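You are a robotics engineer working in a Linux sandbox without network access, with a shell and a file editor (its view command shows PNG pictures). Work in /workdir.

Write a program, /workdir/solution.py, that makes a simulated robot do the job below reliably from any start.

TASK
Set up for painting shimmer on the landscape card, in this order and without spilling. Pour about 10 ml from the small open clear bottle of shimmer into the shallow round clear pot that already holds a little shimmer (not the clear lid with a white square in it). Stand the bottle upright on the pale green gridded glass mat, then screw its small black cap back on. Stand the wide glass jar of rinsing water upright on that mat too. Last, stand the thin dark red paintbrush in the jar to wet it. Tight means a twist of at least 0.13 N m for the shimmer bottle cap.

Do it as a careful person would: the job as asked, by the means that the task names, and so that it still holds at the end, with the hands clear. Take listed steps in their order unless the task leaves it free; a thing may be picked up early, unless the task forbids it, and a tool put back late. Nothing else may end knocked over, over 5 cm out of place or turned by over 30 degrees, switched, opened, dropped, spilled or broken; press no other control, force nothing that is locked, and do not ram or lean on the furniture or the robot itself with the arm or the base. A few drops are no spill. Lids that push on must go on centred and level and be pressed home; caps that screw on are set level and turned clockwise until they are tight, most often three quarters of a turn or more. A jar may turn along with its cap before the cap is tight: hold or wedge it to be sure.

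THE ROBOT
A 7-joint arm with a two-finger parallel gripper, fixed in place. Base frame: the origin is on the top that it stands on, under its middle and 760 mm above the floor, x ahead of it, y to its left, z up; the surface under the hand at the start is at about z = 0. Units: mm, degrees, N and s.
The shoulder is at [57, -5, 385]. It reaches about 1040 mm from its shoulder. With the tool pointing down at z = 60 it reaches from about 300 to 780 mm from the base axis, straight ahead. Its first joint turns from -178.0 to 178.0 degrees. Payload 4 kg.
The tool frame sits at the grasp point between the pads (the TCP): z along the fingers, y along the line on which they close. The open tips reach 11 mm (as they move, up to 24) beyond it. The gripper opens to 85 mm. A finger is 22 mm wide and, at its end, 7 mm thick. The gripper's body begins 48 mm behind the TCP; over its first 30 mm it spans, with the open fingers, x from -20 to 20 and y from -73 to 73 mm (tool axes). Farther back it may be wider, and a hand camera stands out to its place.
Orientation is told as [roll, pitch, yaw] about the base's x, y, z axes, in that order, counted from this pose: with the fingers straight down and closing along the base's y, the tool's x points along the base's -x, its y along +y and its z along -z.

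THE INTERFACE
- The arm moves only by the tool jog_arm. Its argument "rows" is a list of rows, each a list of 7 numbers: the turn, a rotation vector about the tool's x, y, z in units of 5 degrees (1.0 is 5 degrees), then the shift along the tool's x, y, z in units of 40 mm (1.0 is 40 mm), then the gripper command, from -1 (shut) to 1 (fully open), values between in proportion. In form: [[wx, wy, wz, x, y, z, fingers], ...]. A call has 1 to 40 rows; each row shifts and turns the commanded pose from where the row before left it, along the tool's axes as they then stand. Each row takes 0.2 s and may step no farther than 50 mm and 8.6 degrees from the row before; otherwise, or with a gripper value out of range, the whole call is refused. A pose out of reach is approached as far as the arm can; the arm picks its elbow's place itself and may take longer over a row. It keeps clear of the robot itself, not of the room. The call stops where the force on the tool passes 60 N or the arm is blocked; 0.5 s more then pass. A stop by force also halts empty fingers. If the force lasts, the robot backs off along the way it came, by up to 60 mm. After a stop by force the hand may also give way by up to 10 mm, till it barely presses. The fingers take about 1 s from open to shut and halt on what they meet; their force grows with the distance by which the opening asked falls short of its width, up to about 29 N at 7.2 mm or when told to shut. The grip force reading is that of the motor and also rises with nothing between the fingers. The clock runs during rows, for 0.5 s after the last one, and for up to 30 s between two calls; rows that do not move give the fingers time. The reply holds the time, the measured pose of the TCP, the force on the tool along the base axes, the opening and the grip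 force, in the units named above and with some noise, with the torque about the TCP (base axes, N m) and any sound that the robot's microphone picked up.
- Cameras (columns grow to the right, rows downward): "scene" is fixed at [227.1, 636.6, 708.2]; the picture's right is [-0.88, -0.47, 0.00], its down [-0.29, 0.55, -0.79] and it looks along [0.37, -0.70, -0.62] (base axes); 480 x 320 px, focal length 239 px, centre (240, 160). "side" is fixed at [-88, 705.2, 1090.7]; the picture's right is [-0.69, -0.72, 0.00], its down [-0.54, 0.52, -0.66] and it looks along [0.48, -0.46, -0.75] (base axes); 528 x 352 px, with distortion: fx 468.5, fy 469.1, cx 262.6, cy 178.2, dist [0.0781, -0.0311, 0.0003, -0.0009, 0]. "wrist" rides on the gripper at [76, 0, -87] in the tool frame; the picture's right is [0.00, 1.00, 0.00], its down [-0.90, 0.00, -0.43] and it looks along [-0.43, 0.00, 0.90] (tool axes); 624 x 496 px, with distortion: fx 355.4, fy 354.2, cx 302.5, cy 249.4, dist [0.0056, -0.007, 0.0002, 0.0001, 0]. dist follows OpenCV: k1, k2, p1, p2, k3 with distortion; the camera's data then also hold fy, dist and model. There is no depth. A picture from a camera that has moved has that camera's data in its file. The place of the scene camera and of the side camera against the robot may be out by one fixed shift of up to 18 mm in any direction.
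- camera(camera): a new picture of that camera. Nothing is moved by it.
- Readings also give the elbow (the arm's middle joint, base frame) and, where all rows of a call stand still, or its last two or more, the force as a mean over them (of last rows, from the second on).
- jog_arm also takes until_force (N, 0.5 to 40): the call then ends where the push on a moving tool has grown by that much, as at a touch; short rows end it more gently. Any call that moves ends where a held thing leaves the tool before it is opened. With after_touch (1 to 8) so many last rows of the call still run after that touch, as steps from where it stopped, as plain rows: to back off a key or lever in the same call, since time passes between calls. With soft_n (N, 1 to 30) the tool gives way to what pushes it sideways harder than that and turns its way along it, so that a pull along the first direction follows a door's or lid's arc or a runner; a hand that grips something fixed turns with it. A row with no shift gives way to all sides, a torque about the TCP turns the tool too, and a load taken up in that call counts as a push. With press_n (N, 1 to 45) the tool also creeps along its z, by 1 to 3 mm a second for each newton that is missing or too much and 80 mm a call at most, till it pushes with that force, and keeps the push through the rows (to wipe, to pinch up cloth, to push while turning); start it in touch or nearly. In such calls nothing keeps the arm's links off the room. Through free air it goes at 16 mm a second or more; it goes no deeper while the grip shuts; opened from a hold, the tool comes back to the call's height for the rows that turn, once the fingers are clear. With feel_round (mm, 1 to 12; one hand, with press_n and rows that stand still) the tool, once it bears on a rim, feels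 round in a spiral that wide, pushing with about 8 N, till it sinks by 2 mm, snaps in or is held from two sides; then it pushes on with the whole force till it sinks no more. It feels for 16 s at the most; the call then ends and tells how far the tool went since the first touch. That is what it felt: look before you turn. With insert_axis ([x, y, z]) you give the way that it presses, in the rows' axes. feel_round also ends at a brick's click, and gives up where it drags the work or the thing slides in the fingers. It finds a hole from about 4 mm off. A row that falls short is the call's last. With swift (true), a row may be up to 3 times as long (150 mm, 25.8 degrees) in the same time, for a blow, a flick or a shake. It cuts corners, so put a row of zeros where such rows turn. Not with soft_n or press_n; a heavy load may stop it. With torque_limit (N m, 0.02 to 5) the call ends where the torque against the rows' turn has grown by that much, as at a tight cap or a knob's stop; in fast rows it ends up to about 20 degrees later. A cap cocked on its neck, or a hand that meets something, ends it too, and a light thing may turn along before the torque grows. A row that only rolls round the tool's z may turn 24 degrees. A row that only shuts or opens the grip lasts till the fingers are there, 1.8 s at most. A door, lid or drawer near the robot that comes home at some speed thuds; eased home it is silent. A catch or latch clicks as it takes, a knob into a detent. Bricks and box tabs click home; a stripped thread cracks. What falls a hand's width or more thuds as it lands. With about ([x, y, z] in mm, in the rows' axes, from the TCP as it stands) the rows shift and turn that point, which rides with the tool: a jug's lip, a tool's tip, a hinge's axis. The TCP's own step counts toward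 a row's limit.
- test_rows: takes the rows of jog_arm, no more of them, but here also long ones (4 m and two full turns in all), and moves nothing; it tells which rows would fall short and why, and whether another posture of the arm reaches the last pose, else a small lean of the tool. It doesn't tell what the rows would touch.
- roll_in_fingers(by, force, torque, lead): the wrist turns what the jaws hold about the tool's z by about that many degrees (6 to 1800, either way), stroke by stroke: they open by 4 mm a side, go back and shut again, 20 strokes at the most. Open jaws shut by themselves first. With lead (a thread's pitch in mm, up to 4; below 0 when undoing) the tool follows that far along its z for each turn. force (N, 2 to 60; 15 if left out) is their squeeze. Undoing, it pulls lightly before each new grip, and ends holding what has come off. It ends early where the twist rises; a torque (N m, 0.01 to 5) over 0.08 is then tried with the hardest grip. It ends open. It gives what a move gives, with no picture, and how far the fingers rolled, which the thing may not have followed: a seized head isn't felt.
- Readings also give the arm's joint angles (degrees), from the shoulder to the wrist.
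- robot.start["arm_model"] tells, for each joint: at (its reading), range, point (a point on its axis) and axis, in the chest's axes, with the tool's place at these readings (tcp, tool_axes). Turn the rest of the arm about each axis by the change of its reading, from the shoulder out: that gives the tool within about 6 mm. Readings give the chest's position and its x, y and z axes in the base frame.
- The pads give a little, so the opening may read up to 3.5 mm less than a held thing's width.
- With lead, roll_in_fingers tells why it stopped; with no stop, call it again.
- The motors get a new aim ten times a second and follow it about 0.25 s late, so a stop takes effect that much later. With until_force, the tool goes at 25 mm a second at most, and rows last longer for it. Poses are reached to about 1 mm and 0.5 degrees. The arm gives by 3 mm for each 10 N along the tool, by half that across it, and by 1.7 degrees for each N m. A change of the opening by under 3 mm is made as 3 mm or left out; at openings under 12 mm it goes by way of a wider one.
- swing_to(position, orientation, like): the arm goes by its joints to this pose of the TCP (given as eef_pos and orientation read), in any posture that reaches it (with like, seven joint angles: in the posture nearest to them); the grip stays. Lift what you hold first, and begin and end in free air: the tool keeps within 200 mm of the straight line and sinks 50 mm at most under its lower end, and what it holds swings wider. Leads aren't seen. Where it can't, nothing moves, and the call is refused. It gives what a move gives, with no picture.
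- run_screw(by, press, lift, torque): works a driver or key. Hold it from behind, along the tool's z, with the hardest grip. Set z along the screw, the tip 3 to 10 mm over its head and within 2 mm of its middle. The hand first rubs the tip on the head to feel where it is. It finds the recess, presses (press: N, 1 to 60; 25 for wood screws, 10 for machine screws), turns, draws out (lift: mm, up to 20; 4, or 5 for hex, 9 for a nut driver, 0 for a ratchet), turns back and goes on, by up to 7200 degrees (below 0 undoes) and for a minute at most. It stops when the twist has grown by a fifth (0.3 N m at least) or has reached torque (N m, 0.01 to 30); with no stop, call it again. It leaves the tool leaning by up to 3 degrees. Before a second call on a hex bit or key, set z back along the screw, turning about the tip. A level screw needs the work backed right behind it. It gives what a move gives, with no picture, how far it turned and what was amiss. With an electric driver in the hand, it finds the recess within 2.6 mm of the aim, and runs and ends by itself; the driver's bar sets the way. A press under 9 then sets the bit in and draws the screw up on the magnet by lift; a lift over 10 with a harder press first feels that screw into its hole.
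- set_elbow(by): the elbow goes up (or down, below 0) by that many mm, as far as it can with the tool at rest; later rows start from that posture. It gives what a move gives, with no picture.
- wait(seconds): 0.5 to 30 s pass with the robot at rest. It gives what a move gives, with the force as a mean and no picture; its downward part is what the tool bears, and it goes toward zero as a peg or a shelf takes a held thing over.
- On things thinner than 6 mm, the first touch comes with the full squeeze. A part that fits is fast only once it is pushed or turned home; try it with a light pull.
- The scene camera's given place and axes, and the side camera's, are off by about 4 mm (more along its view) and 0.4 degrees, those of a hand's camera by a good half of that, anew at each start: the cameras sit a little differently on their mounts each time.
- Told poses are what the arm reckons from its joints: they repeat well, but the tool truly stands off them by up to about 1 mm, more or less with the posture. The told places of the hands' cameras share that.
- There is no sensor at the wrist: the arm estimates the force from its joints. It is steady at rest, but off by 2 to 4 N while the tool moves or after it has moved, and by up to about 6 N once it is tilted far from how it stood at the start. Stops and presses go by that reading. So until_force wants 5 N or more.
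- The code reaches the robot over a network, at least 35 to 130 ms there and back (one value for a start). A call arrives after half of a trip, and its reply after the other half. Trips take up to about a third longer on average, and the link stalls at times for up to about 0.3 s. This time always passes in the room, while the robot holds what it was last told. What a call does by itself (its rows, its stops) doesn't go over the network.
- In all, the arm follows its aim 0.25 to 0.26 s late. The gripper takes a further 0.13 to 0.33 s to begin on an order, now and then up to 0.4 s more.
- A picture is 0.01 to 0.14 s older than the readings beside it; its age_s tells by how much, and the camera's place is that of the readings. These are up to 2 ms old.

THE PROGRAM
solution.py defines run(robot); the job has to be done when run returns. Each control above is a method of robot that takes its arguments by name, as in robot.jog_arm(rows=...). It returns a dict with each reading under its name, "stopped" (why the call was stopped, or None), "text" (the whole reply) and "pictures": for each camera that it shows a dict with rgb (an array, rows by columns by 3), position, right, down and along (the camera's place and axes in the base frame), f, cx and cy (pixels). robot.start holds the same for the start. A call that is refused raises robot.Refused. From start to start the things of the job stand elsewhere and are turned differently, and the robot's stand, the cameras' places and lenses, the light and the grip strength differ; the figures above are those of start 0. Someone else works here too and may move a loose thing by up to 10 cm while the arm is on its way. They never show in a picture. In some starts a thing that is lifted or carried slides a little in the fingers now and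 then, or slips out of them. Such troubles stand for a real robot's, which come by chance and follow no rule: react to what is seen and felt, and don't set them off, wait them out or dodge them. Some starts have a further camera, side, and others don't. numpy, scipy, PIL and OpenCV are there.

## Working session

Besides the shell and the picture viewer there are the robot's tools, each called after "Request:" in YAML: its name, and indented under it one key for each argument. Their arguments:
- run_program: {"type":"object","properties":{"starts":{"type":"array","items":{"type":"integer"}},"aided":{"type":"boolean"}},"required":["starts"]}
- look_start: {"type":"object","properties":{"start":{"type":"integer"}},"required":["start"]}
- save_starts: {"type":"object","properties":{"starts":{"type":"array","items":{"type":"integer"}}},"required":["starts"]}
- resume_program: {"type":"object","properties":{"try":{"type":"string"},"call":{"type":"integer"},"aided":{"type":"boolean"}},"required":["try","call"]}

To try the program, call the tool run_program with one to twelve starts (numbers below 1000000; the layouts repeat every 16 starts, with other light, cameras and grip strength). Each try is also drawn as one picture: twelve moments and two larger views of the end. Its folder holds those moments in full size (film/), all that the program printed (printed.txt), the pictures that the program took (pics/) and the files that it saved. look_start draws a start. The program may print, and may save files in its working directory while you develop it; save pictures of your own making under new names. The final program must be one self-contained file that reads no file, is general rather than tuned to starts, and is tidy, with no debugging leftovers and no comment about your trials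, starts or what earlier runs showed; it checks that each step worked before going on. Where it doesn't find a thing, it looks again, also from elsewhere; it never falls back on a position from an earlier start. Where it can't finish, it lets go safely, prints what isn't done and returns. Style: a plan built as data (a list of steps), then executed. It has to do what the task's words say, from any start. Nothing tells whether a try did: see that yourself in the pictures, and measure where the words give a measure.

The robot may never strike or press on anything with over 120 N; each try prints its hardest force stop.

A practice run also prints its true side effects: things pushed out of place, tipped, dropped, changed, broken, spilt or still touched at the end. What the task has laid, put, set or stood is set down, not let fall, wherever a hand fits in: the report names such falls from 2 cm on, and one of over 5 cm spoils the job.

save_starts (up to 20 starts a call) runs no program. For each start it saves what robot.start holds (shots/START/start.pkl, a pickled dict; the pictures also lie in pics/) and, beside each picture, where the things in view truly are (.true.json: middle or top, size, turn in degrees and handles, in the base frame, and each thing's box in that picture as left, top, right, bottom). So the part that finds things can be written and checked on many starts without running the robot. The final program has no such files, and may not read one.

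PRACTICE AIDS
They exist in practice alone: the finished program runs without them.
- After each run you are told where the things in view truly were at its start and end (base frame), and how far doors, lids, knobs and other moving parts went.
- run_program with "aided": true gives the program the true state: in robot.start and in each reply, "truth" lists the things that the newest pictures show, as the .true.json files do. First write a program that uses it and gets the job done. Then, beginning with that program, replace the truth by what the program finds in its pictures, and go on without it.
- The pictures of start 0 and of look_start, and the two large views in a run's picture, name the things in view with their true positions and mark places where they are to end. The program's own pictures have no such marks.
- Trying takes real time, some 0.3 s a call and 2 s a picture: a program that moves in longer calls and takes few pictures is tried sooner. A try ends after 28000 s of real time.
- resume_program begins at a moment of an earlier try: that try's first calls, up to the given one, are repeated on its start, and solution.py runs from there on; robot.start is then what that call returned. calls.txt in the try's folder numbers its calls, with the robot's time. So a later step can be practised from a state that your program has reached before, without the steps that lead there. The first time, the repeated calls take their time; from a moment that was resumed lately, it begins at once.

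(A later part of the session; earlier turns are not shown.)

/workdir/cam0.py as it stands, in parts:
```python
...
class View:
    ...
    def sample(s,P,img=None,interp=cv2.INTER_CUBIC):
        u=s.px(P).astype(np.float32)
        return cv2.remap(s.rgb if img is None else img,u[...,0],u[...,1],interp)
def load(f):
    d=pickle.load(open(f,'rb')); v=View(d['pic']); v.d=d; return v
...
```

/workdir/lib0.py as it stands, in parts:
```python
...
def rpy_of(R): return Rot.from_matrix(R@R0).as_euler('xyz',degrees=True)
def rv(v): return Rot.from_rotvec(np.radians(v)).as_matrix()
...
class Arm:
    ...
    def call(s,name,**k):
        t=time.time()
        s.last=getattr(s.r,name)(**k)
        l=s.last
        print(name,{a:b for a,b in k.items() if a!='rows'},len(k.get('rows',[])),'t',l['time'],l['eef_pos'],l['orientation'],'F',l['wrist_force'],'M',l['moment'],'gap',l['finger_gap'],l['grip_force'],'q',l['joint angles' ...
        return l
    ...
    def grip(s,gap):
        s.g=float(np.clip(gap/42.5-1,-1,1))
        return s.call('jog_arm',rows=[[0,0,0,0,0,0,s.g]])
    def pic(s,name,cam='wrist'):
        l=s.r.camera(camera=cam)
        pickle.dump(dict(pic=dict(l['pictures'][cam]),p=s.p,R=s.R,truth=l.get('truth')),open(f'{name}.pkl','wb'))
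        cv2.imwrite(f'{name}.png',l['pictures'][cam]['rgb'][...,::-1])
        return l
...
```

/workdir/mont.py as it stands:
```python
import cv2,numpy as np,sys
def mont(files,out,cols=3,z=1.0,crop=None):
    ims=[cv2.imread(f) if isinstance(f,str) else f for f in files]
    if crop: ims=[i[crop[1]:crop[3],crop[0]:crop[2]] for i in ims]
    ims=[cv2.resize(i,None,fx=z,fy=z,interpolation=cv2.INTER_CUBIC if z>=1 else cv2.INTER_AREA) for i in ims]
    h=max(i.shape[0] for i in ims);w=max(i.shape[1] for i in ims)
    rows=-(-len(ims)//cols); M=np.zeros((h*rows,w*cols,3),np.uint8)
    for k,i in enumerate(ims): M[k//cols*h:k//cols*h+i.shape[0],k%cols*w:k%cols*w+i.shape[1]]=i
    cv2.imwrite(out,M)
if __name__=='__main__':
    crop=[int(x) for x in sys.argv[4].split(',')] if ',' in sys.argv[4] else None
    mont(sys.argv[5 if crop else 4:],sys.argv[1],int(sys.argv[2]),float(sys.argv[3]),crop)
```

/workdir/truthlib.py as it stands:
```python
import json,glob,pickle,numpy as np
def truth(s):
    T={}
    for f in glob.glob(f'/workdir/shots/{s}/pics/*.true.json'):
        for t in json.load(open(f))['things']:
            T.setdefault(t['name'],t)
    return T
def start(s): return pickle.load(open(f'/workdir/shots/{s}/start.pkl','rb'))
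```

```bash
cd /workdir; python3 -c "
from truthlib import *
for s in range(16):
    d=start(s)['pictures']
    print(s,*[(c,d[c]['position'].round().tolist(),d[c]['along'].round(2).tolist(),d[c]['f']) for c in ('side','scene')],d['wrist']['f'],d['wrist']['rgb'].shape)
"
cat > solution.py <<'E'
import sys,os
sys.path.insert(0,'/workdir')
from lib0 import *
def run(robot):
    a=Arm(robot)
    c=robot.start['pictures']['side']
    al=np.array(c['along']); o=np.array(c['position'])
    C=o+al*480
    z=np.array(c['down']);z/=np.linalg.norm(z)
    x=np.array(c['right']);x/=np.linalg.norm(x)
    R=np.array([x,np.cross(z,x),z]).T
    from scipy.linalg import polar
    R=polar(R)[0]
    for i,(sp,g) in enumerate([(0,85),(90,85),(90,60),(90,37),(90,10),(180,10),(270,10)]):
        Q=R@rv([0,0,sp])
        try:
            a.grip(g)
            l=a.call('swing_to',position=(C+100*z).tolist(),orientation=rpy_of(Q).tolist())
            if i==0: print(l['text'])
            a.pic(f's{i}','side'); a.pic(f'w{i}')
        except robot.Refused as e: print('refused',e)
E
```

```text
0 ('side', [-88.0, 705.0, 1091.0], [0.48, -0.46, -0.75], 468.5) ('scene', [227.0, 637.0, 708.0], [0.37, -0.7, -0.62], 239.2) 355.4 (496, 624, 3)
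1 ('side', [887.0, 135.0, 716.0], [-0.67, 0.37, -0.65], 392.6) ('scene', [389.0, -635.0, 554.0], [-0.57, 0.77, -0.29], 189.3) 355.4 (496, 624, 3)
2 ('side', [861.0, 516.0, 839.0], [-0.55, -0.19, -0.82], 373.6) ('scene', [211.0, -637.0, 709.0], [-0.46, 0.69, -0.55], 177.3) 355.4 (496, 624, 3)
3 ('side', [564.0, -241.0, 651.0], [-0.29, 0.74, -0.6], 316.5) ('scene', [399.0, 496.0, 701.0], [-0.06, -0.23, -0.97], 195.9) 355.4 (496, 624, 3)
4 ('side', [-300.0, 335.0, 803.0], [0.7, -0.02, -0.71], 367.8) ('scene', [61.0, 497.0, 705.0], [0.59, -0.15, -0.8], 186.1) 355.4 (496, 624, 3)
5 ('side', [1098.0, 47.0, 1018.0], [-0.64, 0.38, -0.67], 468.5) ('scene', [218.0, 645.0, 702.0], [-0.1, -0.24, -0.96], 218.2) 355.4 (496, 624, 3)
6 ('side', [882.0, 122.0, 702.0], [-0.72, 0.37, -0.59], 418.8) ('scene', [62.0, 647.0, 705.0], [0.6, -0.16, -0.78], 195.0) 355.4 (496, 624, 3)
7 ('side', [839.0, 166.0, 798.0], [-0.59, 0.31, -0.74], 364.3) ('scene', [391.0, -636.0, 710.0], [-0.46, 0.7, -0.55], 225.2) 355.4 (496, 624, 3)
8 ('side', [681.0, -185.0, 736.0], [-0.43, 0.61, -0.67], 357.2) ('scene', [230.0, -635.0, 554.0], [0.52, 0.79, -0.33], 213.5) 355.4 (496, 624, 3)
9 ('side', [821.0, -161.0, 625.0], [-0.59, 0.57, -0.58], 350.7) ('scene', [392.0, -634.0, 553.0], [-0.42, 0.83, -0.38], 232.1) 355.4 (496, 624, 3)
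10 ('side', [1343.0, -20.0, 784.0], [-0.81, 0.31, -0.49], 468.5) ('scene', [409.0, -639.0, 548.0], [0.49, 0.59, -0.64], 198.5) 355.4 (496, 624, 3)
11 ('side', [743.0, 496.0, 826.0], [-0.56, -0.16, -0.81], 388.5) ('scene', [393.0, -484.0, 711.0], [-0.37, 0.81, -0.46], 241.1) 355.4 (496, 624, 3)
12 ('side', [-377.0, 576.0, 610.0], [0.84, -0.14, -0.52], 468.5) ('scene', [55.0, 640.0, 544.0], [0.26, -0.5, -0.83], 160.9) 355.4 (496, 624, 3)
13 ('side', [390.0, -273.0, 705.0], [-0.01, 0.78, -0.63], 342.8) ('scene', [218.0, -634.0, 549.0], [-0.09, 0.81, -0.58], 205.5) 355.4 (496, 624, 3)
14 ('side', [-110.0, 515.0, 805.0], [0.62, -0.26, -0.74], 405.9) ('scene', [226.0, -485.0, 550.0], [0.33, 0.78, -0.54], 235.7) 355.4 (496, 624, 3)
15 ('side', [479.0, -154.0, 776.0], [-0.17, 0.67, -0.72], 314.1) ('scene', [56.0, 645.0, 702.0], [0.31, -0.26, -0.92], 215.1) 355.4 (496, 624, 3)
```

Request:
run_program:
  starts: [1]

```text
start 1: the program ran to its end; ended at 39 s after 28 calls; force stops 0; side effects: none; picture: runs/004_start1/film.png
truly, at the start (base frame, mm): shimmer bottle middle [549.0, 626.0, 37.0], turned -102.0 degrees; clear shimmer pot middle [468.0, 452.0, 15.0], turned 110.0 degrees; glass craft mat middle [333.0, 390.0, 3.0], turned 0.0 degrees; rinsing jar middle [285.0, 735.0, 37.0], turned 109.0 degrees; fine red paintbrush middle [211.0, 419.0, 7.0], turned 65.0 degrees; shimmer bottle cap middle [450.0, 130.0, 7.0], turned 0.0 degrees; landscape card middle [388.0, 398.0, 7.0], turned -46.0 degrees; red rubber stamp strip middle [594.0, 377.0, 2.0], turned -9.0 degrees; cloud stencil pack middle [574.0, 372.0, 4.0], turned 9.0 degrees
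truly, at the end (base frame, mm): shimmer bottle middle [549.0, 626.0, 37.0], turned -102.0 degrees; clear shimmer pot middle [468.0, 452.0, 15.0], turned 110.0 degrees; glass craft mat middle [333.0, 390.0, 3.0], turned 0.0 degrees; rinsing jar middle [285.0, 735.0, 37.0], turned 109.0 degrees; fine red paintbrush middle [211.0, 419.0, 7.0], turned 65.0 degrees; red rubber stamp strip middle [594.0, 377.0, 2.0], turned -9.0 degrees; cloud stencil pack middle [574.0, 372.0, 4.0], turned 9.0 degrees; navy card middle [770.0, 290.0, 0.0], turned 86.0 degrees; shimmer bottle cap middle [450.0, 130.0, 7.0], turned 0.0 degrees; small glaze swatch middle [586.0, 534.0, 3.0], turned 28.0 degrees; clear pot lid middle [583.0, 535.0, 5.0], turned -134.0 degrees; landscape card middle [388.0, 398.0, 7.0], turned -46.0 degrees
 15.2 [623.4, 283.5, 329.9] [0.1, 40.1, 151.0] F [0.1, 0.4, -2.1] M [-0.3, -0.3, -0.26] gap 60.5 0.0 q [73.2, 48.3, 56.6, 79.7, -4.2, 48.2, -61.9] None [] 0.5s
swing_to {'position': [623.4855640932229, 283.3391220393889, 329.7018759914283], 'orientation': [-0.0004325964053530013, 40.180004365692554, 150.69218420690657]} 0 t 16.0 [623.4, 283.5, 329.9] [0.1, 40.1, 151.0] F [0.0, 0.5, -2.0] M [-0.31, -0.31, -0.26] gap 60.5 0.1 q [73.2, 48.3, 56.6, 79.7, -4.2, 48.2, -61.9] None [] 0.4s
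jog_arm {} 1 t 17.5 [623.4, 283.5, 329.9] [0.1, 40.1, 151.0] F [0.1, 0.4, -2.1] M [-0.32, -0.31, -0.25] gap 37.2 0.0 q [73.2, 48.3, 56.6, 79.7, -4.2, 48.2, -61.9] None [] 0.6s
swing_to {'position': [623.4855640932229, 283.3391220393889, 329.7018759914283], 'orientation': [-0.0004325964053530013, 40.180004365692554, 150.69218420690657]} 0 t 18.2 [623.4, 283.5, 329.9] [0.1, 40.1, 151.0] F [0.2, 0.4, -2.1] M [-0.3, -0.28, -0.27] gap 37.2 0.1 q [73.2, 48.3, 56.6, 79.7, -4.2, 48.2, -61.9] None [] 0.4s
jog_arm {} 1 t 19.7 [623.4, 283.5, 329.9] [0.1, 40.1, 151.0] F [0.1, 0.4, -2.3] M [-0.32, -0.32, -0.24] gap 10.4 0.1 q [73.2, 48.3, 56.6, 79.7, -4.2, 48.2, -61.9] None [] 0.5s
swing_to {'position': [623.4855640932229, 283.3391220393889, 329.7018759914283], 'orientation': [-0.0004325964053530013, 40.180004365692554, 150.69218420690657]} 0 t 20.4 [623.4, 283.5, 329.9] [0.1, 40.1, 151.0] F [0.1, 0.4, -2.1] M [-0.31, -0.31, -0.27] gap 10.4 0.0 q [73.2, 48.3, 56.6, 79.7, -4.2, 48.2, -61.9] None [] 0.3s
jog_arm {} 1 t 21.3 [623.4, 283.5, 329.9] [0.1, 40.1, 151.0] F [0.1, 0.4, -2.2] M [-0.3, -0.31, -0.25] gap 10.4 0.1 q [73.2, 48.3, 56.6, 79.7, -4.2, 48.2, -61.9] None [] 0.3s
swing_to {'position': [623.4855640932229, 283.3391220393889, 329.7018759914283], 'orientation': [-40.18000436649758, -0.0003305128420966025, 60.692463314253544]} 0 t 25.6 [623.3, 283.7, 329.7] [-40.1, 0.1, 60.9] F [1.1, 2.1, -3.0] M [-0.47, -0.24, -0.36] gap 10.4 0.0 q [79.3, 58.5, 77.7, 79.9, -30.2, 53.0, -133.5] None [] 1.7s
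jog_arm {} 1 t 26.5 [623.3, 283.6, 329.7] [-40.1, 0.1, 60.9] F [1.0, 2.3, -2.9] M [-0.48, -0.26, -0.36] gap 10.4 0.0 q [79.3, 58.5, 77.7, 79.9, -30.2, 53.0, -133.5] None [] 0.4s
swing_to {'position': [623.4855640932229, 283.3391220393889, 329.7018759914283], 'orientation': [0.0004325964053561819, -40.18000436569255, -29.30781579309343]} 0 t 38.4 [623.2, 283.4, 329.2] [0.0, -40.0, -29.3] F [1.3, 1.4, -3.7] M [-0.49, -0.22, -0.35] gap 10.4 0.1 q [52.5, 39.4, 14.7, 78.5, 35.6, 54.5, 89.6] None [] 4.6s
```

```bash
cd /workdir; cat > tmp/g.py <<'E'
import sys; sys.path.insert(0,'/workdir')
from cam0 import *; from mont import *
r='runs/004_start1/'
def hand(f,ax):
    v=load(r+f); p,R=v.d['p'],v.d['R']; k=2.2
    a,z=np.meshgrid(np.arange(-120,120,1/k),np.arange(-280,40,1/k))
    P=p+a[...,None]*R[:,ax]+z[...,None]*R[:,2]
    im=(255*(v.sample(P)/255.)**0.5).astype(np.uint8)[...,::-1].copy()
    for zz in range(-280,40,20):
        y=int((zz+280)*k); cv2.putText(im,str(zz),(0,y+4),0,.4,(0,255,255))
        for aa in range(-100,120,20): cv2.circle(im,(int((aa+120)*k),y),1,(0,0,255),-1)
    for aa in range(-100,120,20): cv2.putText(im,str(aa),(int((aa+120)*k)-10,im.shape[0]-5),0,.35,(0,255,255))
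    return im
mont([hand('s0.pkl',0),hand('s5.pkl',0),hand('s1.pkl',1),hand('s2.pkl',1),hand('s3.pkl',1),hand('s6.pkl',1)],'tmp/m.png',3)
E
python3 tmp/g.py
```

```text
(no output)
```

View /workdir/tmp/m.png

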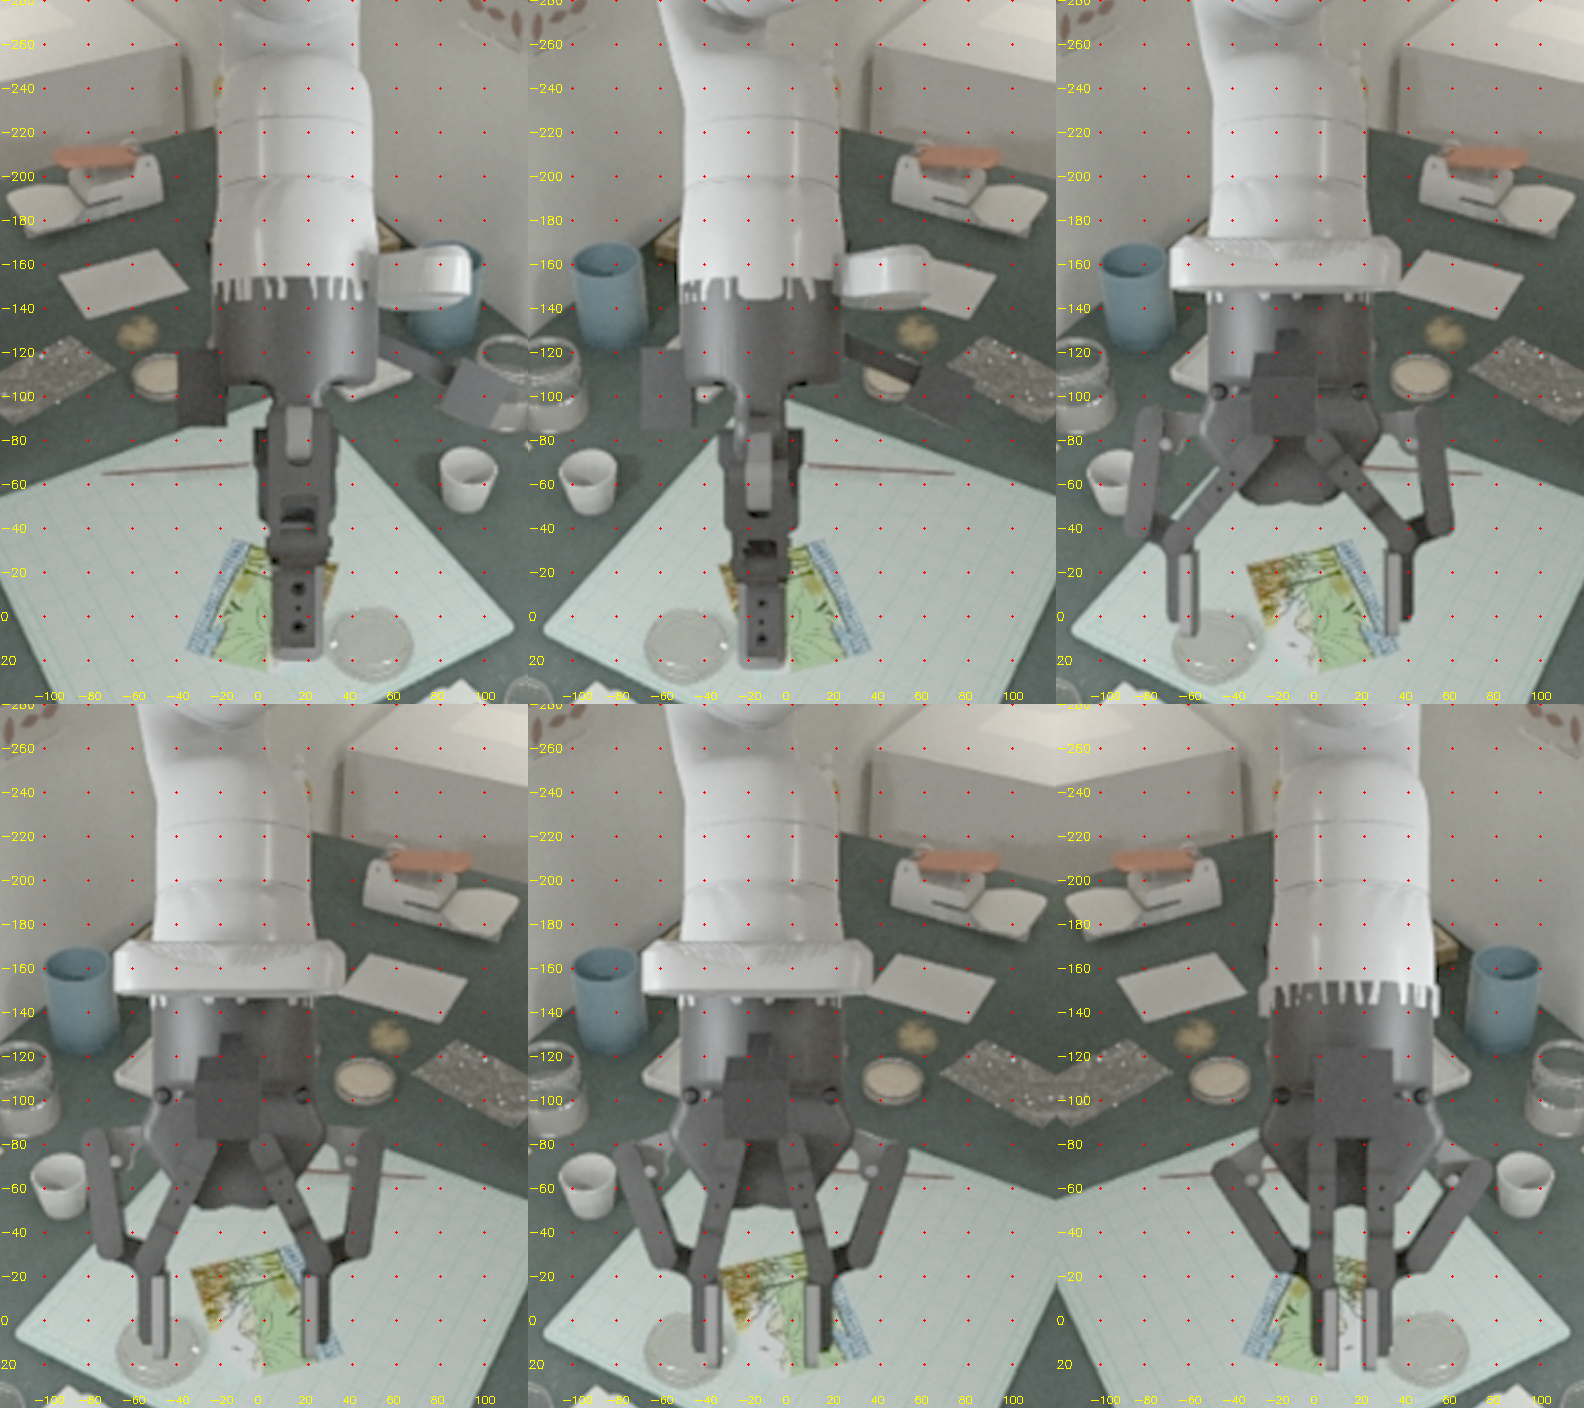

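```bash
cd /workdir; mkdir -p src; cat > src/a_geometry.py <<'E'
# ---------------------------------------------------------------- geometry

UP = np.array([0.0, 0.0, 1.0])
FINGERS_DOWN = np.diag([-1.0, 1.0, -1.0])


class Trouble(Exception):
    """A step cannot be finished."""


def unit(v):
    return v / np.linalg.norm(v, axis=-1, keepdims=True)


def turn(vector):
    """Rotation matrix of a rotation vector in degrees."""
    return Rotation.from_rotvec(vector, degrees=True).as_matrix()


def along(heading):
    """Level unit vector(s) of a heading in degrees."""
    a = np.radians(heading)
    return np.stack([np.cos(a), np.sin(a), np.zeros_like(a)], -1)


def heading_of(v):
    return np.degrees(np.arctan2(v[1], v[0]))


def wrap(angle):
    return (angle + 180.0) % 360.0 - 180.0


def at_height(point, z):
    return np.array([point[0], point[1], z], float)


def apart(a, b):
    """Level distance between points."""
    return np.linalg.norm(np.asarray(a)[..., :2] - np.asarray(b)[..., :2], axis=-1)


def frame(origin, axes=np.eye(3)):
    pose = np.eye(4)
    pose[:3, :3], pose[:3, 3] = axes, origin
    return pose


def shifted(pose, shift):
    return frame(pose[:3, 3] + shift, pose[:3, :3])


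def backed(pose, distance):
    """The pose drawn back along the fingers."""
    return shifted(pose, -distance * pose[:3, 2])


def raised(pose, z):
    """The pose lifted to at least this height."""
    return shifted(pose, max(0.0, z - pose[2, 3]) * UP)


def placed(pose, points):
    return np.asarray(points) @ pose[:3, :3].T + pose[:3, 3]


def hand_pose(point, heading, lean=0.0):
    """Fingers lean from straight down towards the heading; the camera is on the heading's side."""
    ahead, a = along(heading), np.radians(lean)
    z = ahead * np.sin(a) - UP * np.cos(a)
    x = ahead * np.cos(a) + UP * np.sin(a)
    return frame(point, np.column_stack([x, np.cross(z, x), z]))


def route(start, stops, step=40.0, swivel=8.0):
    """Evenly spaced poses from start (left out) through the stops."""
    poses = []
    for stop in stops:
        shift = stop[:3, 3] - start[:3, 3]
        spin = Rotation.from_matrix(stop[:3, :3] @ start[:3, :3].T).as_rotvec(degrees=True)
        count = max(1, int(np.ceil(max(np.linalg.norm(shift) / step, np.linalg.norm(spin) / swivel))))
        parts = np.arange(1, count + 1)[:, None] / count
        leg = np.tile(np.eye(4), (count, 1, 1))
        leg[:, :3, :3] = turn(parts * spin) @ start[:3, :3]
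        leg[:, :3, 3] = start[:3, 3] + parts * shift
        poses.append(leg)
        start = stop
    return np.concatenate(poses)


def fingertip(gap):
    """How far the tips reach beyond the TCP at this opening."""
    return float(np.interp(gap, [0, 20, 37, 60, 72, 85], [24, 24, 22.5, 19, 16, 11]))


def hand_boxes(gap):
    """The hand as boxes (x, y and z ranges) in the tool frame; the first four are the fingers."""
    tip, half = fingertip(gap), gap / 2
    boxes = [[(-11, 11), sorted((s * half, s * (half + 13))), (tip - 38, tip)] for s in (-1, 1)]
    boxes += [[(-16, 16), sorted((s * half, s * (half + 31))), (tip - 62, tip - 38)] for s in (-1, 1)]
    wide = 61 + 0.15 * gap
    return np.array(boxes + [
        [(-20, 20), (-wide, wide), (-100, -48)],
        [(-36, 36), (-36, 36), (-320, -100)],
        [(-57, -33), (-17, 17), (-123, -85)],
        [(36, 98), (-15, 15), (-125, -84)],
        [(35, 81), (-48, 48), (-169, -139)],
    ], float)


@functools.lru_cache(maxsize=None)
def hand_points(gap):
    """Points on the surface of the hand, in the tool frame."""
    points = []
    for box in hand_boxes(gap):
        spacing = 7 if box[2, 1] > -80 else 16
        ticks = [np.linspace(lo, hi, int((hi - lo) // spacing) + 2) for lo, hi in box]
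        grid = np.stack(np.meshgrid(*ticks), -1).reshape(-1, 3)
        points.append(grid[((grid == box[:, 0]) | (grid == box[:, 1])).any(1)])
    return np.concatenate(points)


# ---------------------------------------------------------------- the arm


class Chain:
    """Kinematics for many postures at once. Like the arm, it follows a path with the least joint motion."""

    def __init__(self, start):
        model = start["arm_model"]
        chest = frame(start["chest position"], np.array(start["chest axes"]).T)
        self.zero = np.array(model["at"])
        self.limits = np.array(model["range"])
        self.points = placed(chest, model["point"])
        self.axes = unit(np.array(model["axis"]) @ chest[:3, :3].T)
        self.tool = chest @ frame(model["tcp"], np.array(model["tool_axes"]).T)
        self.foot = at_height(self.points[0], 0.0)

    def forward(self, q):
        """Tool axes, TCP, and each joint's point and axis."""
        angles = np.radians(q - self.zero)
        spin, shift = np.tile(np.eye(3), (len(q), 1, 1)), np.zeros((len(q), 3))
        points, axes = [], []
        for point, axis, a in zip(self.points, self.axes, angles.T[:, :, None, None]):
            points.append(spin @ point + shift)
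            axes.append(spin @ axis)
            cross = np.cross(np.eye(3), axis)
            spin = spin @ (np.eye(3) + np.sin(a) * cross + (1 - np.cos(a)) * (cross @ cross))
            shift = points[-1] - spin @ point
        return spin @ self.tool[:3, :3], spin @ self.tool[:3, 3] + shift, np.stack(points, 1), np.stack(axes, 1)

    def step(self, q, goal):
        """One Newton step towards the goal: new postures, the miss before it in mm, and the elbows' heights."""
        spin, tcp, points, axes = self.forward(q)
        twist = Rotation.from_matrix(goal[:3, :3] @ spin.transpose(0, 2, 1)).as_rotvec()
        error = np.hstack([goal[:3, 3] - tcp, 300 * twist])
        jac = np.concatenate([np.cross(axes, tcp[:, None] - points), 300 * axes], 2)
        move = jac @ np.linalg.solve(jac.transpose(0, 2, 1) @ jac + 25 * np.eye(6), error[..., None])
        move = np.degrees(move[..., 0])
        move *= np.minimum(1, 30 / (np.abs(move).max(1, keepdims=True) + 1e-9))
        return q + move, np.linalg.norm(error, axis=1), points[:, 3, 2]

    def room(self, q, elbow):
        """Degrees to spare before a joint's end, a singular posture or a low elbow."""
        ends = np.minimum(q - self.limits[:, 0], self.limits[:, 1] - q).min(1)
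        return np.min([ends, np.abs(q[:, 5]) - 12, q[:, 3] - 10, q[:, 1] - 2, (elbow - 230) / 4], 0)

    def postures(self, pose):
        """Postures that reach the pose, with the elbow swung to either side and the wrist either way round."""
        bearing = heading_of(pose[:3, 3] - self.foot)
        q = np.array([[bearing + 0.42 * swing, 35 + 0.3 * abs(swing), swing, 85, 0, 60, 0]
                      for swing in np.arange(-105.0, 106.0, 15.0)])
        spin, _, _, axes = self.forward(q)
        forearm, want = -axes[:, 4], pose[:3, 2]
        hinge = np.cross(forearm, want)
        q[:, 4] += np.degrees(np.arctan2((np.cross(axes[:, 5], hinge) * axes[:, 4]).sum(1), (axes[:, 5] * hinge).sum(1)))
        q[:, 5] = np.degrees(np.arccos(np.clip(forearm @ want, -1, 1)))
        spin, _, _, axes = self.forward(q)
        q[:, 6] += np.degrees(np.arctan2((np.cross(spin[:, :, 0], pose[:3, 0]) * axes[:, 6]).sum(1), spin[:, :, 0] @ pose[:3, 0]))
        for _ in range(14):
            q, miss, _ = self.step(q, pose)
        q = q[miss < 1]
        return wrap(np.vstack([q, q * [1, 1, 1, 1, 1, -1, 1] + [0, 0, 0, 0, 180, 0, 180]]))

    def follow(self, q, path, need=0.0):
        """Where each posture ends up along the path, and the least room that it has on the way."""
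        q, room = np.array(q, float), np.full(len(q), np.inf)
        for goal in path:
            live = room > need
            if not live.any():
                break
            near, _, _ = self.step(q[live], goal)
            near, miss, elbow = self.step(near, goal)
            smooth = (miss < 15) & (np.abs(near - q[live]).max(1) < 30)
            room[live] = np.minimum(room[live], np.where(smooth, self.room(near, elbow), -90))
            q[live] = near
        return q, room


class Arm:
    """The robot's controls, in terms of tool poses in the base frame."""

    def __init__(self, robot):
        self.robot = robot
        self.reading = robot.start
        self.chain = Chain(robot.start)
        self.opening = robot.start["finger_gap"]

    @property
    def pose(self):
        axes = Rotation.from_euler("xyz", self.reading["orientation"], degrees=True).as_matrix()
        return frame(self.reading["eef_pos"], axes @ FINGERS_DOWN)

    @property
    def joints(self):
        return np.array(self.reading["joint angles"])

    @property
    def gap(self):
        return self.reading["finger_gap"]

    def rows(self, path):
        rows, last = [], self.pose
        fingers = float(np.clip(self.opening / 42.5 - 1, -1, 1))
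        for pose in path:
            change = np.linalg.inv(last) @ pose
            spin = Rotation.from_matrix(change[:3, :3]).as_rotvec(degrees=True)
            rows.append([*(spin / 5).tolist(), *(change[:3, 3] / 40).tolist(), fingers])
            last = pose
        return rows

    def jog(self, path, **options):
        """Runs a path; gives the reason if it was stopped."""
        for first in range(0, len(path), 40):
            self.reading = self.robot.jog_arm(rows=self.rows(path[first:first + 40]), **options)
            if self.reading["stopped"]:
                break
        return self.reading["stopped"]

    def off(self, pose):
        """Distance and angle from the tool to a pose."""
        change = np.linalg.inv(self.pose) @ pose
        return np.linalg.norm(change[:3, 3]), np.degrees(Rotation.from_matrix(change[:3, :3]).magnitude())

    def move(self, *stops, step=40.0, swivel=8.0):
        """Moves through free air and checks that the tool arrived."""
        stopped = self.jog(route(self.pose, stops, step, swivel))
        distance, angle = self.off(stops[-1])
        if stopped or distance > 6 or angle > 4:
            raise Trouble(f"the arm did not get through ({stopped or 'out of reach'})")

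    def settle(self, pose, within=0.4):
        """Trims the last fraction of a millimetre and of a degree."""
        for _ in range(4):
            distance, angle = self.off(pose)
            if distance < within and angle < within / 2:
                break
            self.move(pose)

    def swing(self, pose, posture):
        angles = Rotation.from_matrix(pose[:3, :3] @ FINGERS_DOWN).as_euler("xyz", degrees=True)
        self.reading = self.robot.swing_to(position=pose[:3, 3].tolist(), orientation=angles.tolist(),
                                           like=posture.tolist())

    def grip(self, opening):
        self.opening = opening
        self.jog([self.pose])

    def wait(self, seconds):
        self.reading = self.robot.wait(seconds=seconds)
E
cat > src/0_head.py <<'E'
import functools
from dataclasses import dataclass

import cv2
import numpy as np
from scipy import ndimage, optimize
from scipy.spatial.transform import Rotation


E
cat > dev.py <<'E'
"development helpers: loads src parts, logs calls, saves pictures"
import glob,pickle,time,sys,os
for _f in sorted(glob.glob('/workdir/src/*.py')): exec(compile(open(_f).read(),_f,'exec'),globals())
class Spy:
    def __init__(s,robot,verbose=True):
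        s._r=robot; s.start=robot.start; s.Refused=robot.Refused; s.n=0; s.last=robot.start; s.verbose=verbose; s.tag=''; s.truth={}
        s.note(robot.start)
    def note(s,l):
        for t in l.get('truth') or []: s.truth[t['name']]=t
    def __getattr__(s,name):
        def f(**k):
            l=getattr(s._r,name)(**k); s.n+=1; s.note(l)
            if name=='camera':
                c=k['camera']; pic=dict(l['pictures'][c]); pic.pop('rgb')
                pickle.dump(dict(pic=pic,reading={a:b for a,b in s.last.items() if a in('eef_pos','orientation','finger_gap','time','joint angles')},truth=l.get('truth'),tag=s.tag),open(f'{s.n:03d}_{c}.pkl','wb'))
                if s.verbose: print(f'#{s.n} camera {c} {s.tag}')
            elif 'eef_pos' in l:
                s.last=l
                extra=[x for x in l['text'].split('\n') if not x.startswith(('time','eef','orient','wrist_f','moment','finger_gap','grip_f','joint','elbow','chest'))]
                if s.verbose: print(f'#{s.n}',name,{a:b for a,b in k.items() if a not in('rows','position','orientation','like')} or '',len(k.get('rows',[])),'t',l['time'],l['eef_pos'],l['orientation'],'F',l['wrist_force'],'M',l['moment'],'gap',l['finger_gap'],l['grip_force'],'q',[round(x) for x in l['joint angles']],*extra)
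            elif s.verbose: print(f'#{s.n}',name,l['text'][:300])
            return l
        return f
    def pic(s,tag,cam='wrist'):
        s.tag=tag; l=s.camera(camera=cam); s.tag=''; return l
    def at(s,name):
        t=s.truth[name]; return np.array([*t['centre'][:2],t['foot_top_z'][0]],float)
    def show(s,*names):
        for n in names:
            t=s.truth.get(n); print('   TRUTH',n,t and (t['centre'],t['yaw'],t['tilt'],t['foot_top_z'],{k:v for k,v in t.items() if k not in('name','centre','size','yaw','tilt','foot_top_z')}))
def loadrun(d,cam='wrist'):
    out=[]
    for f in sorted(glob.glob(f'{d}/*_{cam}.pkl')):
        x=pickle.load(open(f,'rb')); x['n']=int(os.path.basename(f).split('_')[0])
        x['pic']['rgb']=cv2.imread(f"{d}/pics/{x['n']:03d}_{cam}.png")[...,::-1].copy()
        r=x['reading']; x['pose']=frame(r['eef_pos'],Rotation.from_euler('xyz',r['orientation'],degrees=True).as_matrix()@FINGERS_DOWN)
        x['T']={t['name']:t for t in x['truth'] or []}
        out.append(x)
    return out
E
cat > exp1.py <<'E'
from dev import *
def pour_pose(pot,h2,lean,th,gz,z=42):
    d=along(h2); ax=np.cross(UP,d)
    G=hand_pose(np.array([0,0,gz]),h2,lean); lip=8*d+74*UP
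    return frame(at_height(pot,z)-8*d,turn(ax*th))@frame(-lip)@G
def plan(chain,b,pot,gz=32,lean=45):
    h=heading_of(b-chain.foot)
    G=hand_pose(b+gz*UP,h,lean); hub=hand_pose(chain.foot+450*along(h)+280*UP,h,lean)
    q0=chain.postures(hub)
    q1,r1=chain.follow(q0,route(hub,[raised(backed(G,140),180),backed(G,140),G,raised(G,130)]))
    best=None
    for dh in range(-150,151,30):
        h2=h+dh
        P=[pour_pose(pot,h2,lean,0,gz,170),pour_pose(pot,h2,lean,60,gz,70),pour_pose(pot,h2,lean,88,gz)]
        q2,r2=chain.follow(q1,route(raised(G,130),P))
        r=np.minimum(r1,r2); i=r.argmax()
        print(dh,r.max().round(1),(r>5).sum(),q0[i].round(),q2[i].round())
        if best is None or r[i]>best[0]: best=(r[i],q0[i],h2)
    return G,hub,best[1],best[2]
if __name__=='__main__':
    from truthlib import *
    for s in (1,5):
        T=truth(s); t=time.time()
        plan(Chain(start(s)),at_height(T['shimmer bottle']['centre'],0),np.array(T['clear shimmer pot']['centre'])); print(time.time()-t)
E
python3 exp1.py
```

```text
-150 -1.2 0 [108.  65. 109. 144.  74. -83. -83.] [  96.   89.   84.   78.   89.  -40. -176.]
-120 2.9 0 [ 108.   65.  109.  144. -106.   83.   97.] [  62.   83.   60.   81. -111.   90.  -45.]
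-90 9.0 8 [  -2.   44.  -81.  141.  120.   53. -111.] [ 11. 103. -93.  55.  60.  77. -97.]
-60 9.1 7 [  -2.   56.  -92.  141.  115.   68. -103.] [  29.  102. -101.   22.   67.  105.  -62.]
-30 -2.0 0 [   0.   67. -101.  141.  113.   81.  -97.] [ 41.  98. -93.   8.  77. 115. -30.]
0 -2.5 0 [ 51.  16.  -0. 142.   0. -23.  -0.] [51. 59. -1. 86.  2. -9. -1.]
30 -1.1 0 [  3.  32. -66. 141. -51. -39.  57.] [  5.  66. -48. 105. -30. -11.  90.]
60 9.1 6 [   0.   67. -101.  141.  113.   81.  -97.] [ 49.  91. -50.  33.  80. 104.  34.]
90 9.1 6 [  -2.   56.  -92.  141.  115.   68. -103.] [ 43.  85. -51.  62.  94.  92.  38.]
120 -0.2 0 [110.  53.  99. 144.  71. -68. -77.] [  36.   91.   75.   10.   68. -114.  -57.]
150 -1.4 0 [  86.   18.   43.  143. -148.   27.  148.] [  50.   61.    3.   79. -117.   11.  124.]
0.26925015449523926
-150 -0.1 0 [ 103.   27.   70.  144. -127.   37.  125.] [  90.   91.   87.   24.  -53.  117. -126.]
-120 4.9 0 [ 103.   27.   70.  144. -127.   37.  125.] [  99.   83.   61.  125. -130.   96.  -37.]
-90 9.5 5 [ -3.  44. -81. 141. -60. -53.  69.] [ 11.  99. -76. 107. -99. -40.  32.]
-60 9.5 4 [ -3.  44. -81. 141. -60. -53.  69.] [  18.  103.  -85.   90. -117.  -67.   71.]
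-30 9.6 3 [  -3.   44.  -81.  141.  120.   53. -111.] [ 30. 100. -83.  75.  55.  87. -80.]
0 5.1 1 [  -3.   56.  -92.  141.  115.   68. -103.] [ 41.  99. -83.  64.  60. 105. -57.]
30 -0.6 0 [  -1.   67. -101.  141.  113.   81.  -97.] [ 20.  94. -77. 146. 148.  84. -90.]
60 9.6 7 [  -3.   56.  -92.  141.  115.   68. -103.] [ 64.  79. -41.  69.  52.  94.  -4.]
90 9.6 7 [  -3.   56.  -92.  141.  115.   68. -103.] [ 65.  79. -47.  82.  73.  94.   4.]
120 9.6 8 [  -3.   56.  -92.  141.  115.   68. -103.] [ 61.  81. -55.  98.  96.  96.  12.]
150 9.6 5 [  -3.   56.  -92.  141.  115.   68. -103.] [ 53.  87. -61. 115. 121. 100.  28.]
0.28173375129699707
```

```bash
cd /workdir; sed -i 's/chain.foot+450\*along(h)+280\*UP/chain.foot+580*along(h)+280*UP/' exp1.py; python3 exp1.py | head -12
cat > solution.py <<'E'
import sys
sys.path.insert(0,'/workdir')
from exp1 import *
def run(robot):
    r=Spy(robot); a=Arm(r)
    b=r.at('shimmer bottle'); pot=r.at('clear shimmer pot')
    G,hub,q,h2=plan(a.chain,b,pot)
    a.grip(65)
    a.swing(hub,q)
    a.move(raised(backed(G,140),180),backed(G,140)); r.pic('c0')
    a.move(backed(G,70)); r.pic('c1')
    a.move(G); a.settle(G); r.pic('c2')
    a.grip(0); r.pic('c3')
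    a.move(raised(G,130)); r.pic('c4')
    a.move(pour_pose(pot,h2,45,0,32,170)); r.pic('d0')
    a.move(pour_pose(pot,h2,45,55,32,70)); r.pic('d1')
    for th in [62,66,68,70,72,74,76]:
        P=pour_pose(pot,h2,45,th,32)
        a.move(P); r.pic(f'e{th}a'); r.show('shimmer bottle')
        a.wait(1); r.pic(f'e{th}b')
        a.wait(4); r.pic(f'e{th}c')
    r.pic('s0','side')
    a.move(pour_pose(pot,h2,45,55,32,70),pour_pose(pot,h2,45,0,32,170)); r.pic('f0')
    a.wait(3); r.pic('f1')
    S=np.array([400,280,5.]); P=hand_pose(S+32*UP,h2,45)
    a.move(raised(P,130),shifted(P,5*UP))
    a.jog(route(a.pose,[shifted(P,-3*UP)],step=2),until_force=6); r.pic('g0')
    a.grip(65); r.pic('g1')
    for i in range(3):
        a.move(backed(a.pose,45)); r.pic(f'g{i+2}')
    r.show('shimmer bottle','clear shimmer pot')
E
```

```text
-150 -0.9 0 [  94.   39.   62.  122. -114.   36.  102.] [  78.   66.   40.   81. -102.   11.   61.]
-120 2.9 0 [ 102.   71.  100.  122. -113.   77.   79.] [  62.   83.   60.   81. -111.   90.  -46.]
-90 18.2 7 [ 102.   71.  100.  122. -113.   77.   79.] [ 54.  85.  56.  58. -93.  99. -37.]
-60 12.4 8 [  12.   42.  -60.  119.  116.   36. -101.] [ 28.  98. -78.  22.  46. 101. -59.]
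-30 -0.6 0 [103.  61.  90. 122.  69. -64. -95.] [  68.   76.   54.   61.  123.  -82. -176.]
0 -2.5 0 [ 52.  27.  -0. 120.   0. -12.  -0.] [51. 59. -1. 86.  1. -9. -0.]
30 -0.1 0 [ 12.  42. -60. 119. -64. -36.  79.] [  4.  67. -50. 105. -37. -12.  97.]
60 17.8 8 [101.  49.  78. 122.  69. -50. -88.] [  76.   99.   94.   36.  122.  -99. -107.]
90 21.5 6 [  5.  73. -95. 118. 117.  75. -80.] [ 41.  87. -56.  62.  98.  95.  39.]
120 -0.1 0 [  5.  63. -85. 118. -65. -63.  94.] [ 10.  85. -72.  77. -96. -29. 175.]
150 -2.1 0 [  71.   28.   26.  121. -136.   16.  132.] [  49.   61.    1.   79. -119.   10.  126.]
0.25479769706726074
```

Request:
run_program:
  starts: [1]
  aided: true

```text
start 1: the program crashed; ended at 23 s after 17 calls; force stops 0; side effects: none; picture: runs/005_start1/film.png
truly, at the start (base frame, mm): shimmer bottle middle [549.0, 626.0, 37.0], turned -102.0 degrees; clear shimmer pot middle [468.0, 452.0, 15.0], turned 110.0 degrees; glass craft mat middle [333.0, 390.0, 3.0], turned 0.0 degrees; rinsing jar middle [285.0, 735.0, 37.0], turned 109.0 degrees; fine red paintbrush middle [211.0, 419.0, 7.0], turned 65.0 degrees; shimmer bottle cap middle [450.0, 130.0, 7.0], turned 0.0 degrees; landscape card middle [388.0, 398.0, 7.0], turned -46.0 degrees; red rubber stamp strip middle [594.0, 377.0, 2.0], turned -9.0 degrees; cloud stencil pack middle [574.0, 372.0, 4.0], turned 9.0 degrees
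truly, at the end (base frame, mm): shimmer bottle middle [557.0, 630.0, 37.0], turned -110.0 degrees; clear shimmer pot middle [468.0, 452.0, 15.0], turned 110.0 degrees; glass craft mat middle [333.0, 390.0, 3.0], turned 0.0 degrees; rinsing jar middle [285.0, 735.0, 37.0], turned 109.0 degrees; fine red paintbrush middle [211.0, 419.0, 7.0], turned 65.0 degrees; clear pot lid middle [583.0, 535.0, 5.0], turned -134.0 degrees; small glaze swatch middle [586.0, 534.0, 3.0], turned 28.0 degrees; bead jar lid middle [570.0, 775.0, 44.0], turned 0.0 degrees; bead jar middle [570.0, 775.0, 23.0], turned 0.0 degrees; small bead dish middle [480.0, 765.0, 12.0], turned 0.0 degrees; white mixing cup middle [365.0, 625.0, 20.0], turned 0.0 degrees; with love foam sticker middle [370.0, 745.0, 1.0], turned 3.0 degrees; get well foam sticker middle [370.0, 775.0, 1.0], turned 3.0 degrees; sticker backing sheet middle [370.0, 775.0, 0.0], turned 3.0 degrees; cloud stencil pack middle [574.0, 372.0, 4.0], turned 9.0 degrees; purple heat tool plug middle [735.0, 838.0, 110.0], turned 0.0 degrees
[-0.3, 0.5, -3.1] M [0.09, -0.32, -0.13] gap 65.2 0.0 q [5, 70, -93, 118, 116, 71, -81]
#3 jog_arm  6 t 14.8 [487.9, 548.5, 131.9] [0.0, 44.9, -127.9] F [0.3, 0.3, -1.9] M [-0.13, -0.32, -0.11] gap 65.2 0.1 q [14, 88, -79, 99, 134, 61, -76]
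#4 camera wrist c0
#5 jog_arm  2 t 15.8 [519.7, 586.6, 81.2] [0.3, 45.0, -127.7] F [-0.4, -0.4, -1.8] M [0.08, -0.37, -0.18] gap 65.2 0.0 q [18, 93, -77, 87, 136, 55, -72]
#6 camera wrist c1
#7 jog_arm  2 t 16.8 [548.3, 626.4, 32.7] [-0.3, 45.0, -128.2] F [-1.0, -0.4, -1.0] M [0.04, -0.36, -0.19] gap 65.2 0.1 q [23, 98, -75, 72, 136, 47, -67]
#8 jog_arm  1 t 17.5 [548.9, 625.7, 31.8] [-0.4, 45.1, -128.2] F [0.0, 0.4, -1.1] M [-0.11, -0.13, -0.21] gap 65.2 0.0 q [23, 98, -75, 72, 136, 47, -68]
#9 jog_arm  1 t 18.2 [549.5, 625.6, 32.0] [0.3, 44.9, -127.8] F [0.4, -0.1, -2.0] M [0.02, -0.21, -0.16] gap 65.2 0.2 q [23, 98, -75, 72, 136, 47, -67]
#10 jog_arm  1 t 19.0 [549.2, 626.6, 32.3] [0.3, 44.9, -127.8] F [0.6, -0.5, -2.3] M [0.21, -0.26, -0.04] gap 65.2 0.1 q [23, 98, -75, 72, 136, 47, -67]
#11 jog_arm  1 t 19.8 [549.0, 626.0, 32.1] [-0.4, 45.1, -128.2] F [0.1, -0.1, -2.9] M [0.17, -0.4, -0.1] gap 65.2 0.1 q [23, 98, -75, 72, 136, 46, -68]
#12 camera wrist c2
#13 jog_arm  1 t 21.4 [549.1, 625.8, 31.7] [-0.4, 45.1, -128.3] F [-0.3, -0.2, -2.3] M [0.15, -0.4, -0.11] gap 36.4 24.4 q [23, 98, -75, 72, 136, 46, -68] mean force: [-0.23, -0.19, -2.41]
#14 camera wrist c3
#15 jog_arm  3 t 22.6 [548.3, 625.8, 129.4] [0.3, 45.2, -127.8] F [1.0, 0.0, -3.6] M [0.15, -0.32, -0.14] gap 36.7 0.5 q [22, 89, -78, 76, 126, 52, -63]
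#16 camera wrist c4
#17 jog_arm  12 t 23.3 [543.4, 617.8, 129.5] [0.3, 45.3, -123.2] F [0.6, -0.9, -3.7] M [0.32, -0.27, -0.14] gap 0.0 13.7 q [19, 88, -78, 79, 125, 48, -59] stopped in row 1: the held thing left the tool; the commanded pose is now the measured one
Traceback (most recent call last):
  File "solution.py", line 15, in run
    a.move(pour_pose(pot,h2,45,0,32,170)); r.pic('d0')
    ~~~~~~^^^^^^^^^^^^^^^^^^^^^^^^^^^^^^^
  File "/workdir/src/a_geometry.py", line 250, in move
    raise Trouble(f"the arm did not get through ({stopped or 'out of reach'})")
dev.Trouble: the arm did not get through (stopped in row 1: the held thing left the tool; the commanded pose is now the measured one)
```

```bash
cd /workdir; cd runs/005_start1; python3 ../../mont.py ../../tmp/m.png 3 1 pics/012_wrist.png pics/014_wrist.png pics/016_wrist.png; python3 -c "
import pickle
for n in (12,14,16): print([t for t in pickle.load(open(f'{n:03d}_wrist.pkl','rb'))['truth'] if t['name']=='shimmer bottle'])"; head -16 printed.txt | tail -4 | cut -c1-250
```

```text
[{'name': 'shimmer bottle', 'centre': [549.0, 626.0, 37.0], 'size': [37.0, 37.0, 74.0], 'yaw': -102.0, 'tilt': 0, 'foot_top_z': [0.0, 74.0]}]
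[{'name': 'shimmer bottle', 'centre': [549.0, 626.0, 37.0], 'size': [37.0, 37.0, 74.0], 'yaw': -102.0, 'tilt': 0, 'foot_top_z': [0.0, 74.0]}]
[{'name': 'shimmer bottle', 'centre': [549.0, 626.0, 125.0], 'size': [37.0, 37.0, 74.0], 'yaw': -105.0, 'tilt': 0, 'foot_top_z': [88.0, 162.0]}]
#2 swing_to  0 t 13.0 [417.1, 457.0, 279.5] [0.0, 44.9, -127.9] F [-0.3, 0.5, -3.1] M [0.09, -0.32, -0.13] gap 65.2 0.0 q [5, 70, -93, 118, 116, 71, -81]
#3 jog_arm  6 t 14.8 [487.9, 548.5, 131.9] [0.0, 44.9, -127.9] F [0.3, 0.3, -1.9] M [-0.13, -0.32, -0.11] gap 65.2 0.1 q [14, 88, -79, 99, 134, 61, -76]
#4 camera wrist c0
#5 jog_arm  2 t 15.8 [519.7, 586.6, 81.2] [0.3, 45.0, -127.7] F [-0.4, -0.4, -1.8] M [0.08, -0.37, -0.18] gap 65.2 0.0 q [18, 93, -77, 87, 136, 55, -72][ WARN:0@0.008] global loadsave.cpp:275 findDecoder imread_('pics/012_wrist.png'): can't open/read file: check file path/integrity
Traceback (most recent call last):
  File "/workdir/runs/005_start1/../../mont.py", line 12, in <module>
    mont(sys.argv[5 if crop else 4:],sys.argv[1],int(sys.argv[2]),float(sys.argv[3]),crop)
    ~~~~^^^^^^^^^^^^^^^^^^^^^^^^^^^^^^^^^^^^^^^^^^^^^^^^^^^^^^^^^^^^^^^^^^^^^^^^^^^^^^^^^^
  File "/workdir/runs/005_start1/../../mont.py", line 5, in mont
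    ims=[cv2.resize(i,None,fx=z,fy=z,interpolation=cv2.INTER_CUBIC if z>=1 else cv2.INTER_AREA) for i in ims]
         ~~~~~~~~~~^^^^^^^^^^^^^^^^^^^^^^^^^^^^^^^^^^^^^^^^^^^^^^^^^^^^^^^^^^^^^^^^^^^^^^^^^^^^
cv2.error: OpenCV(4.12.0) /io/opencv/modules/imgproc/src/resize.cpp:4208: error: (-215:Assertion failed) !ssize.empty() in function 'resize'
```

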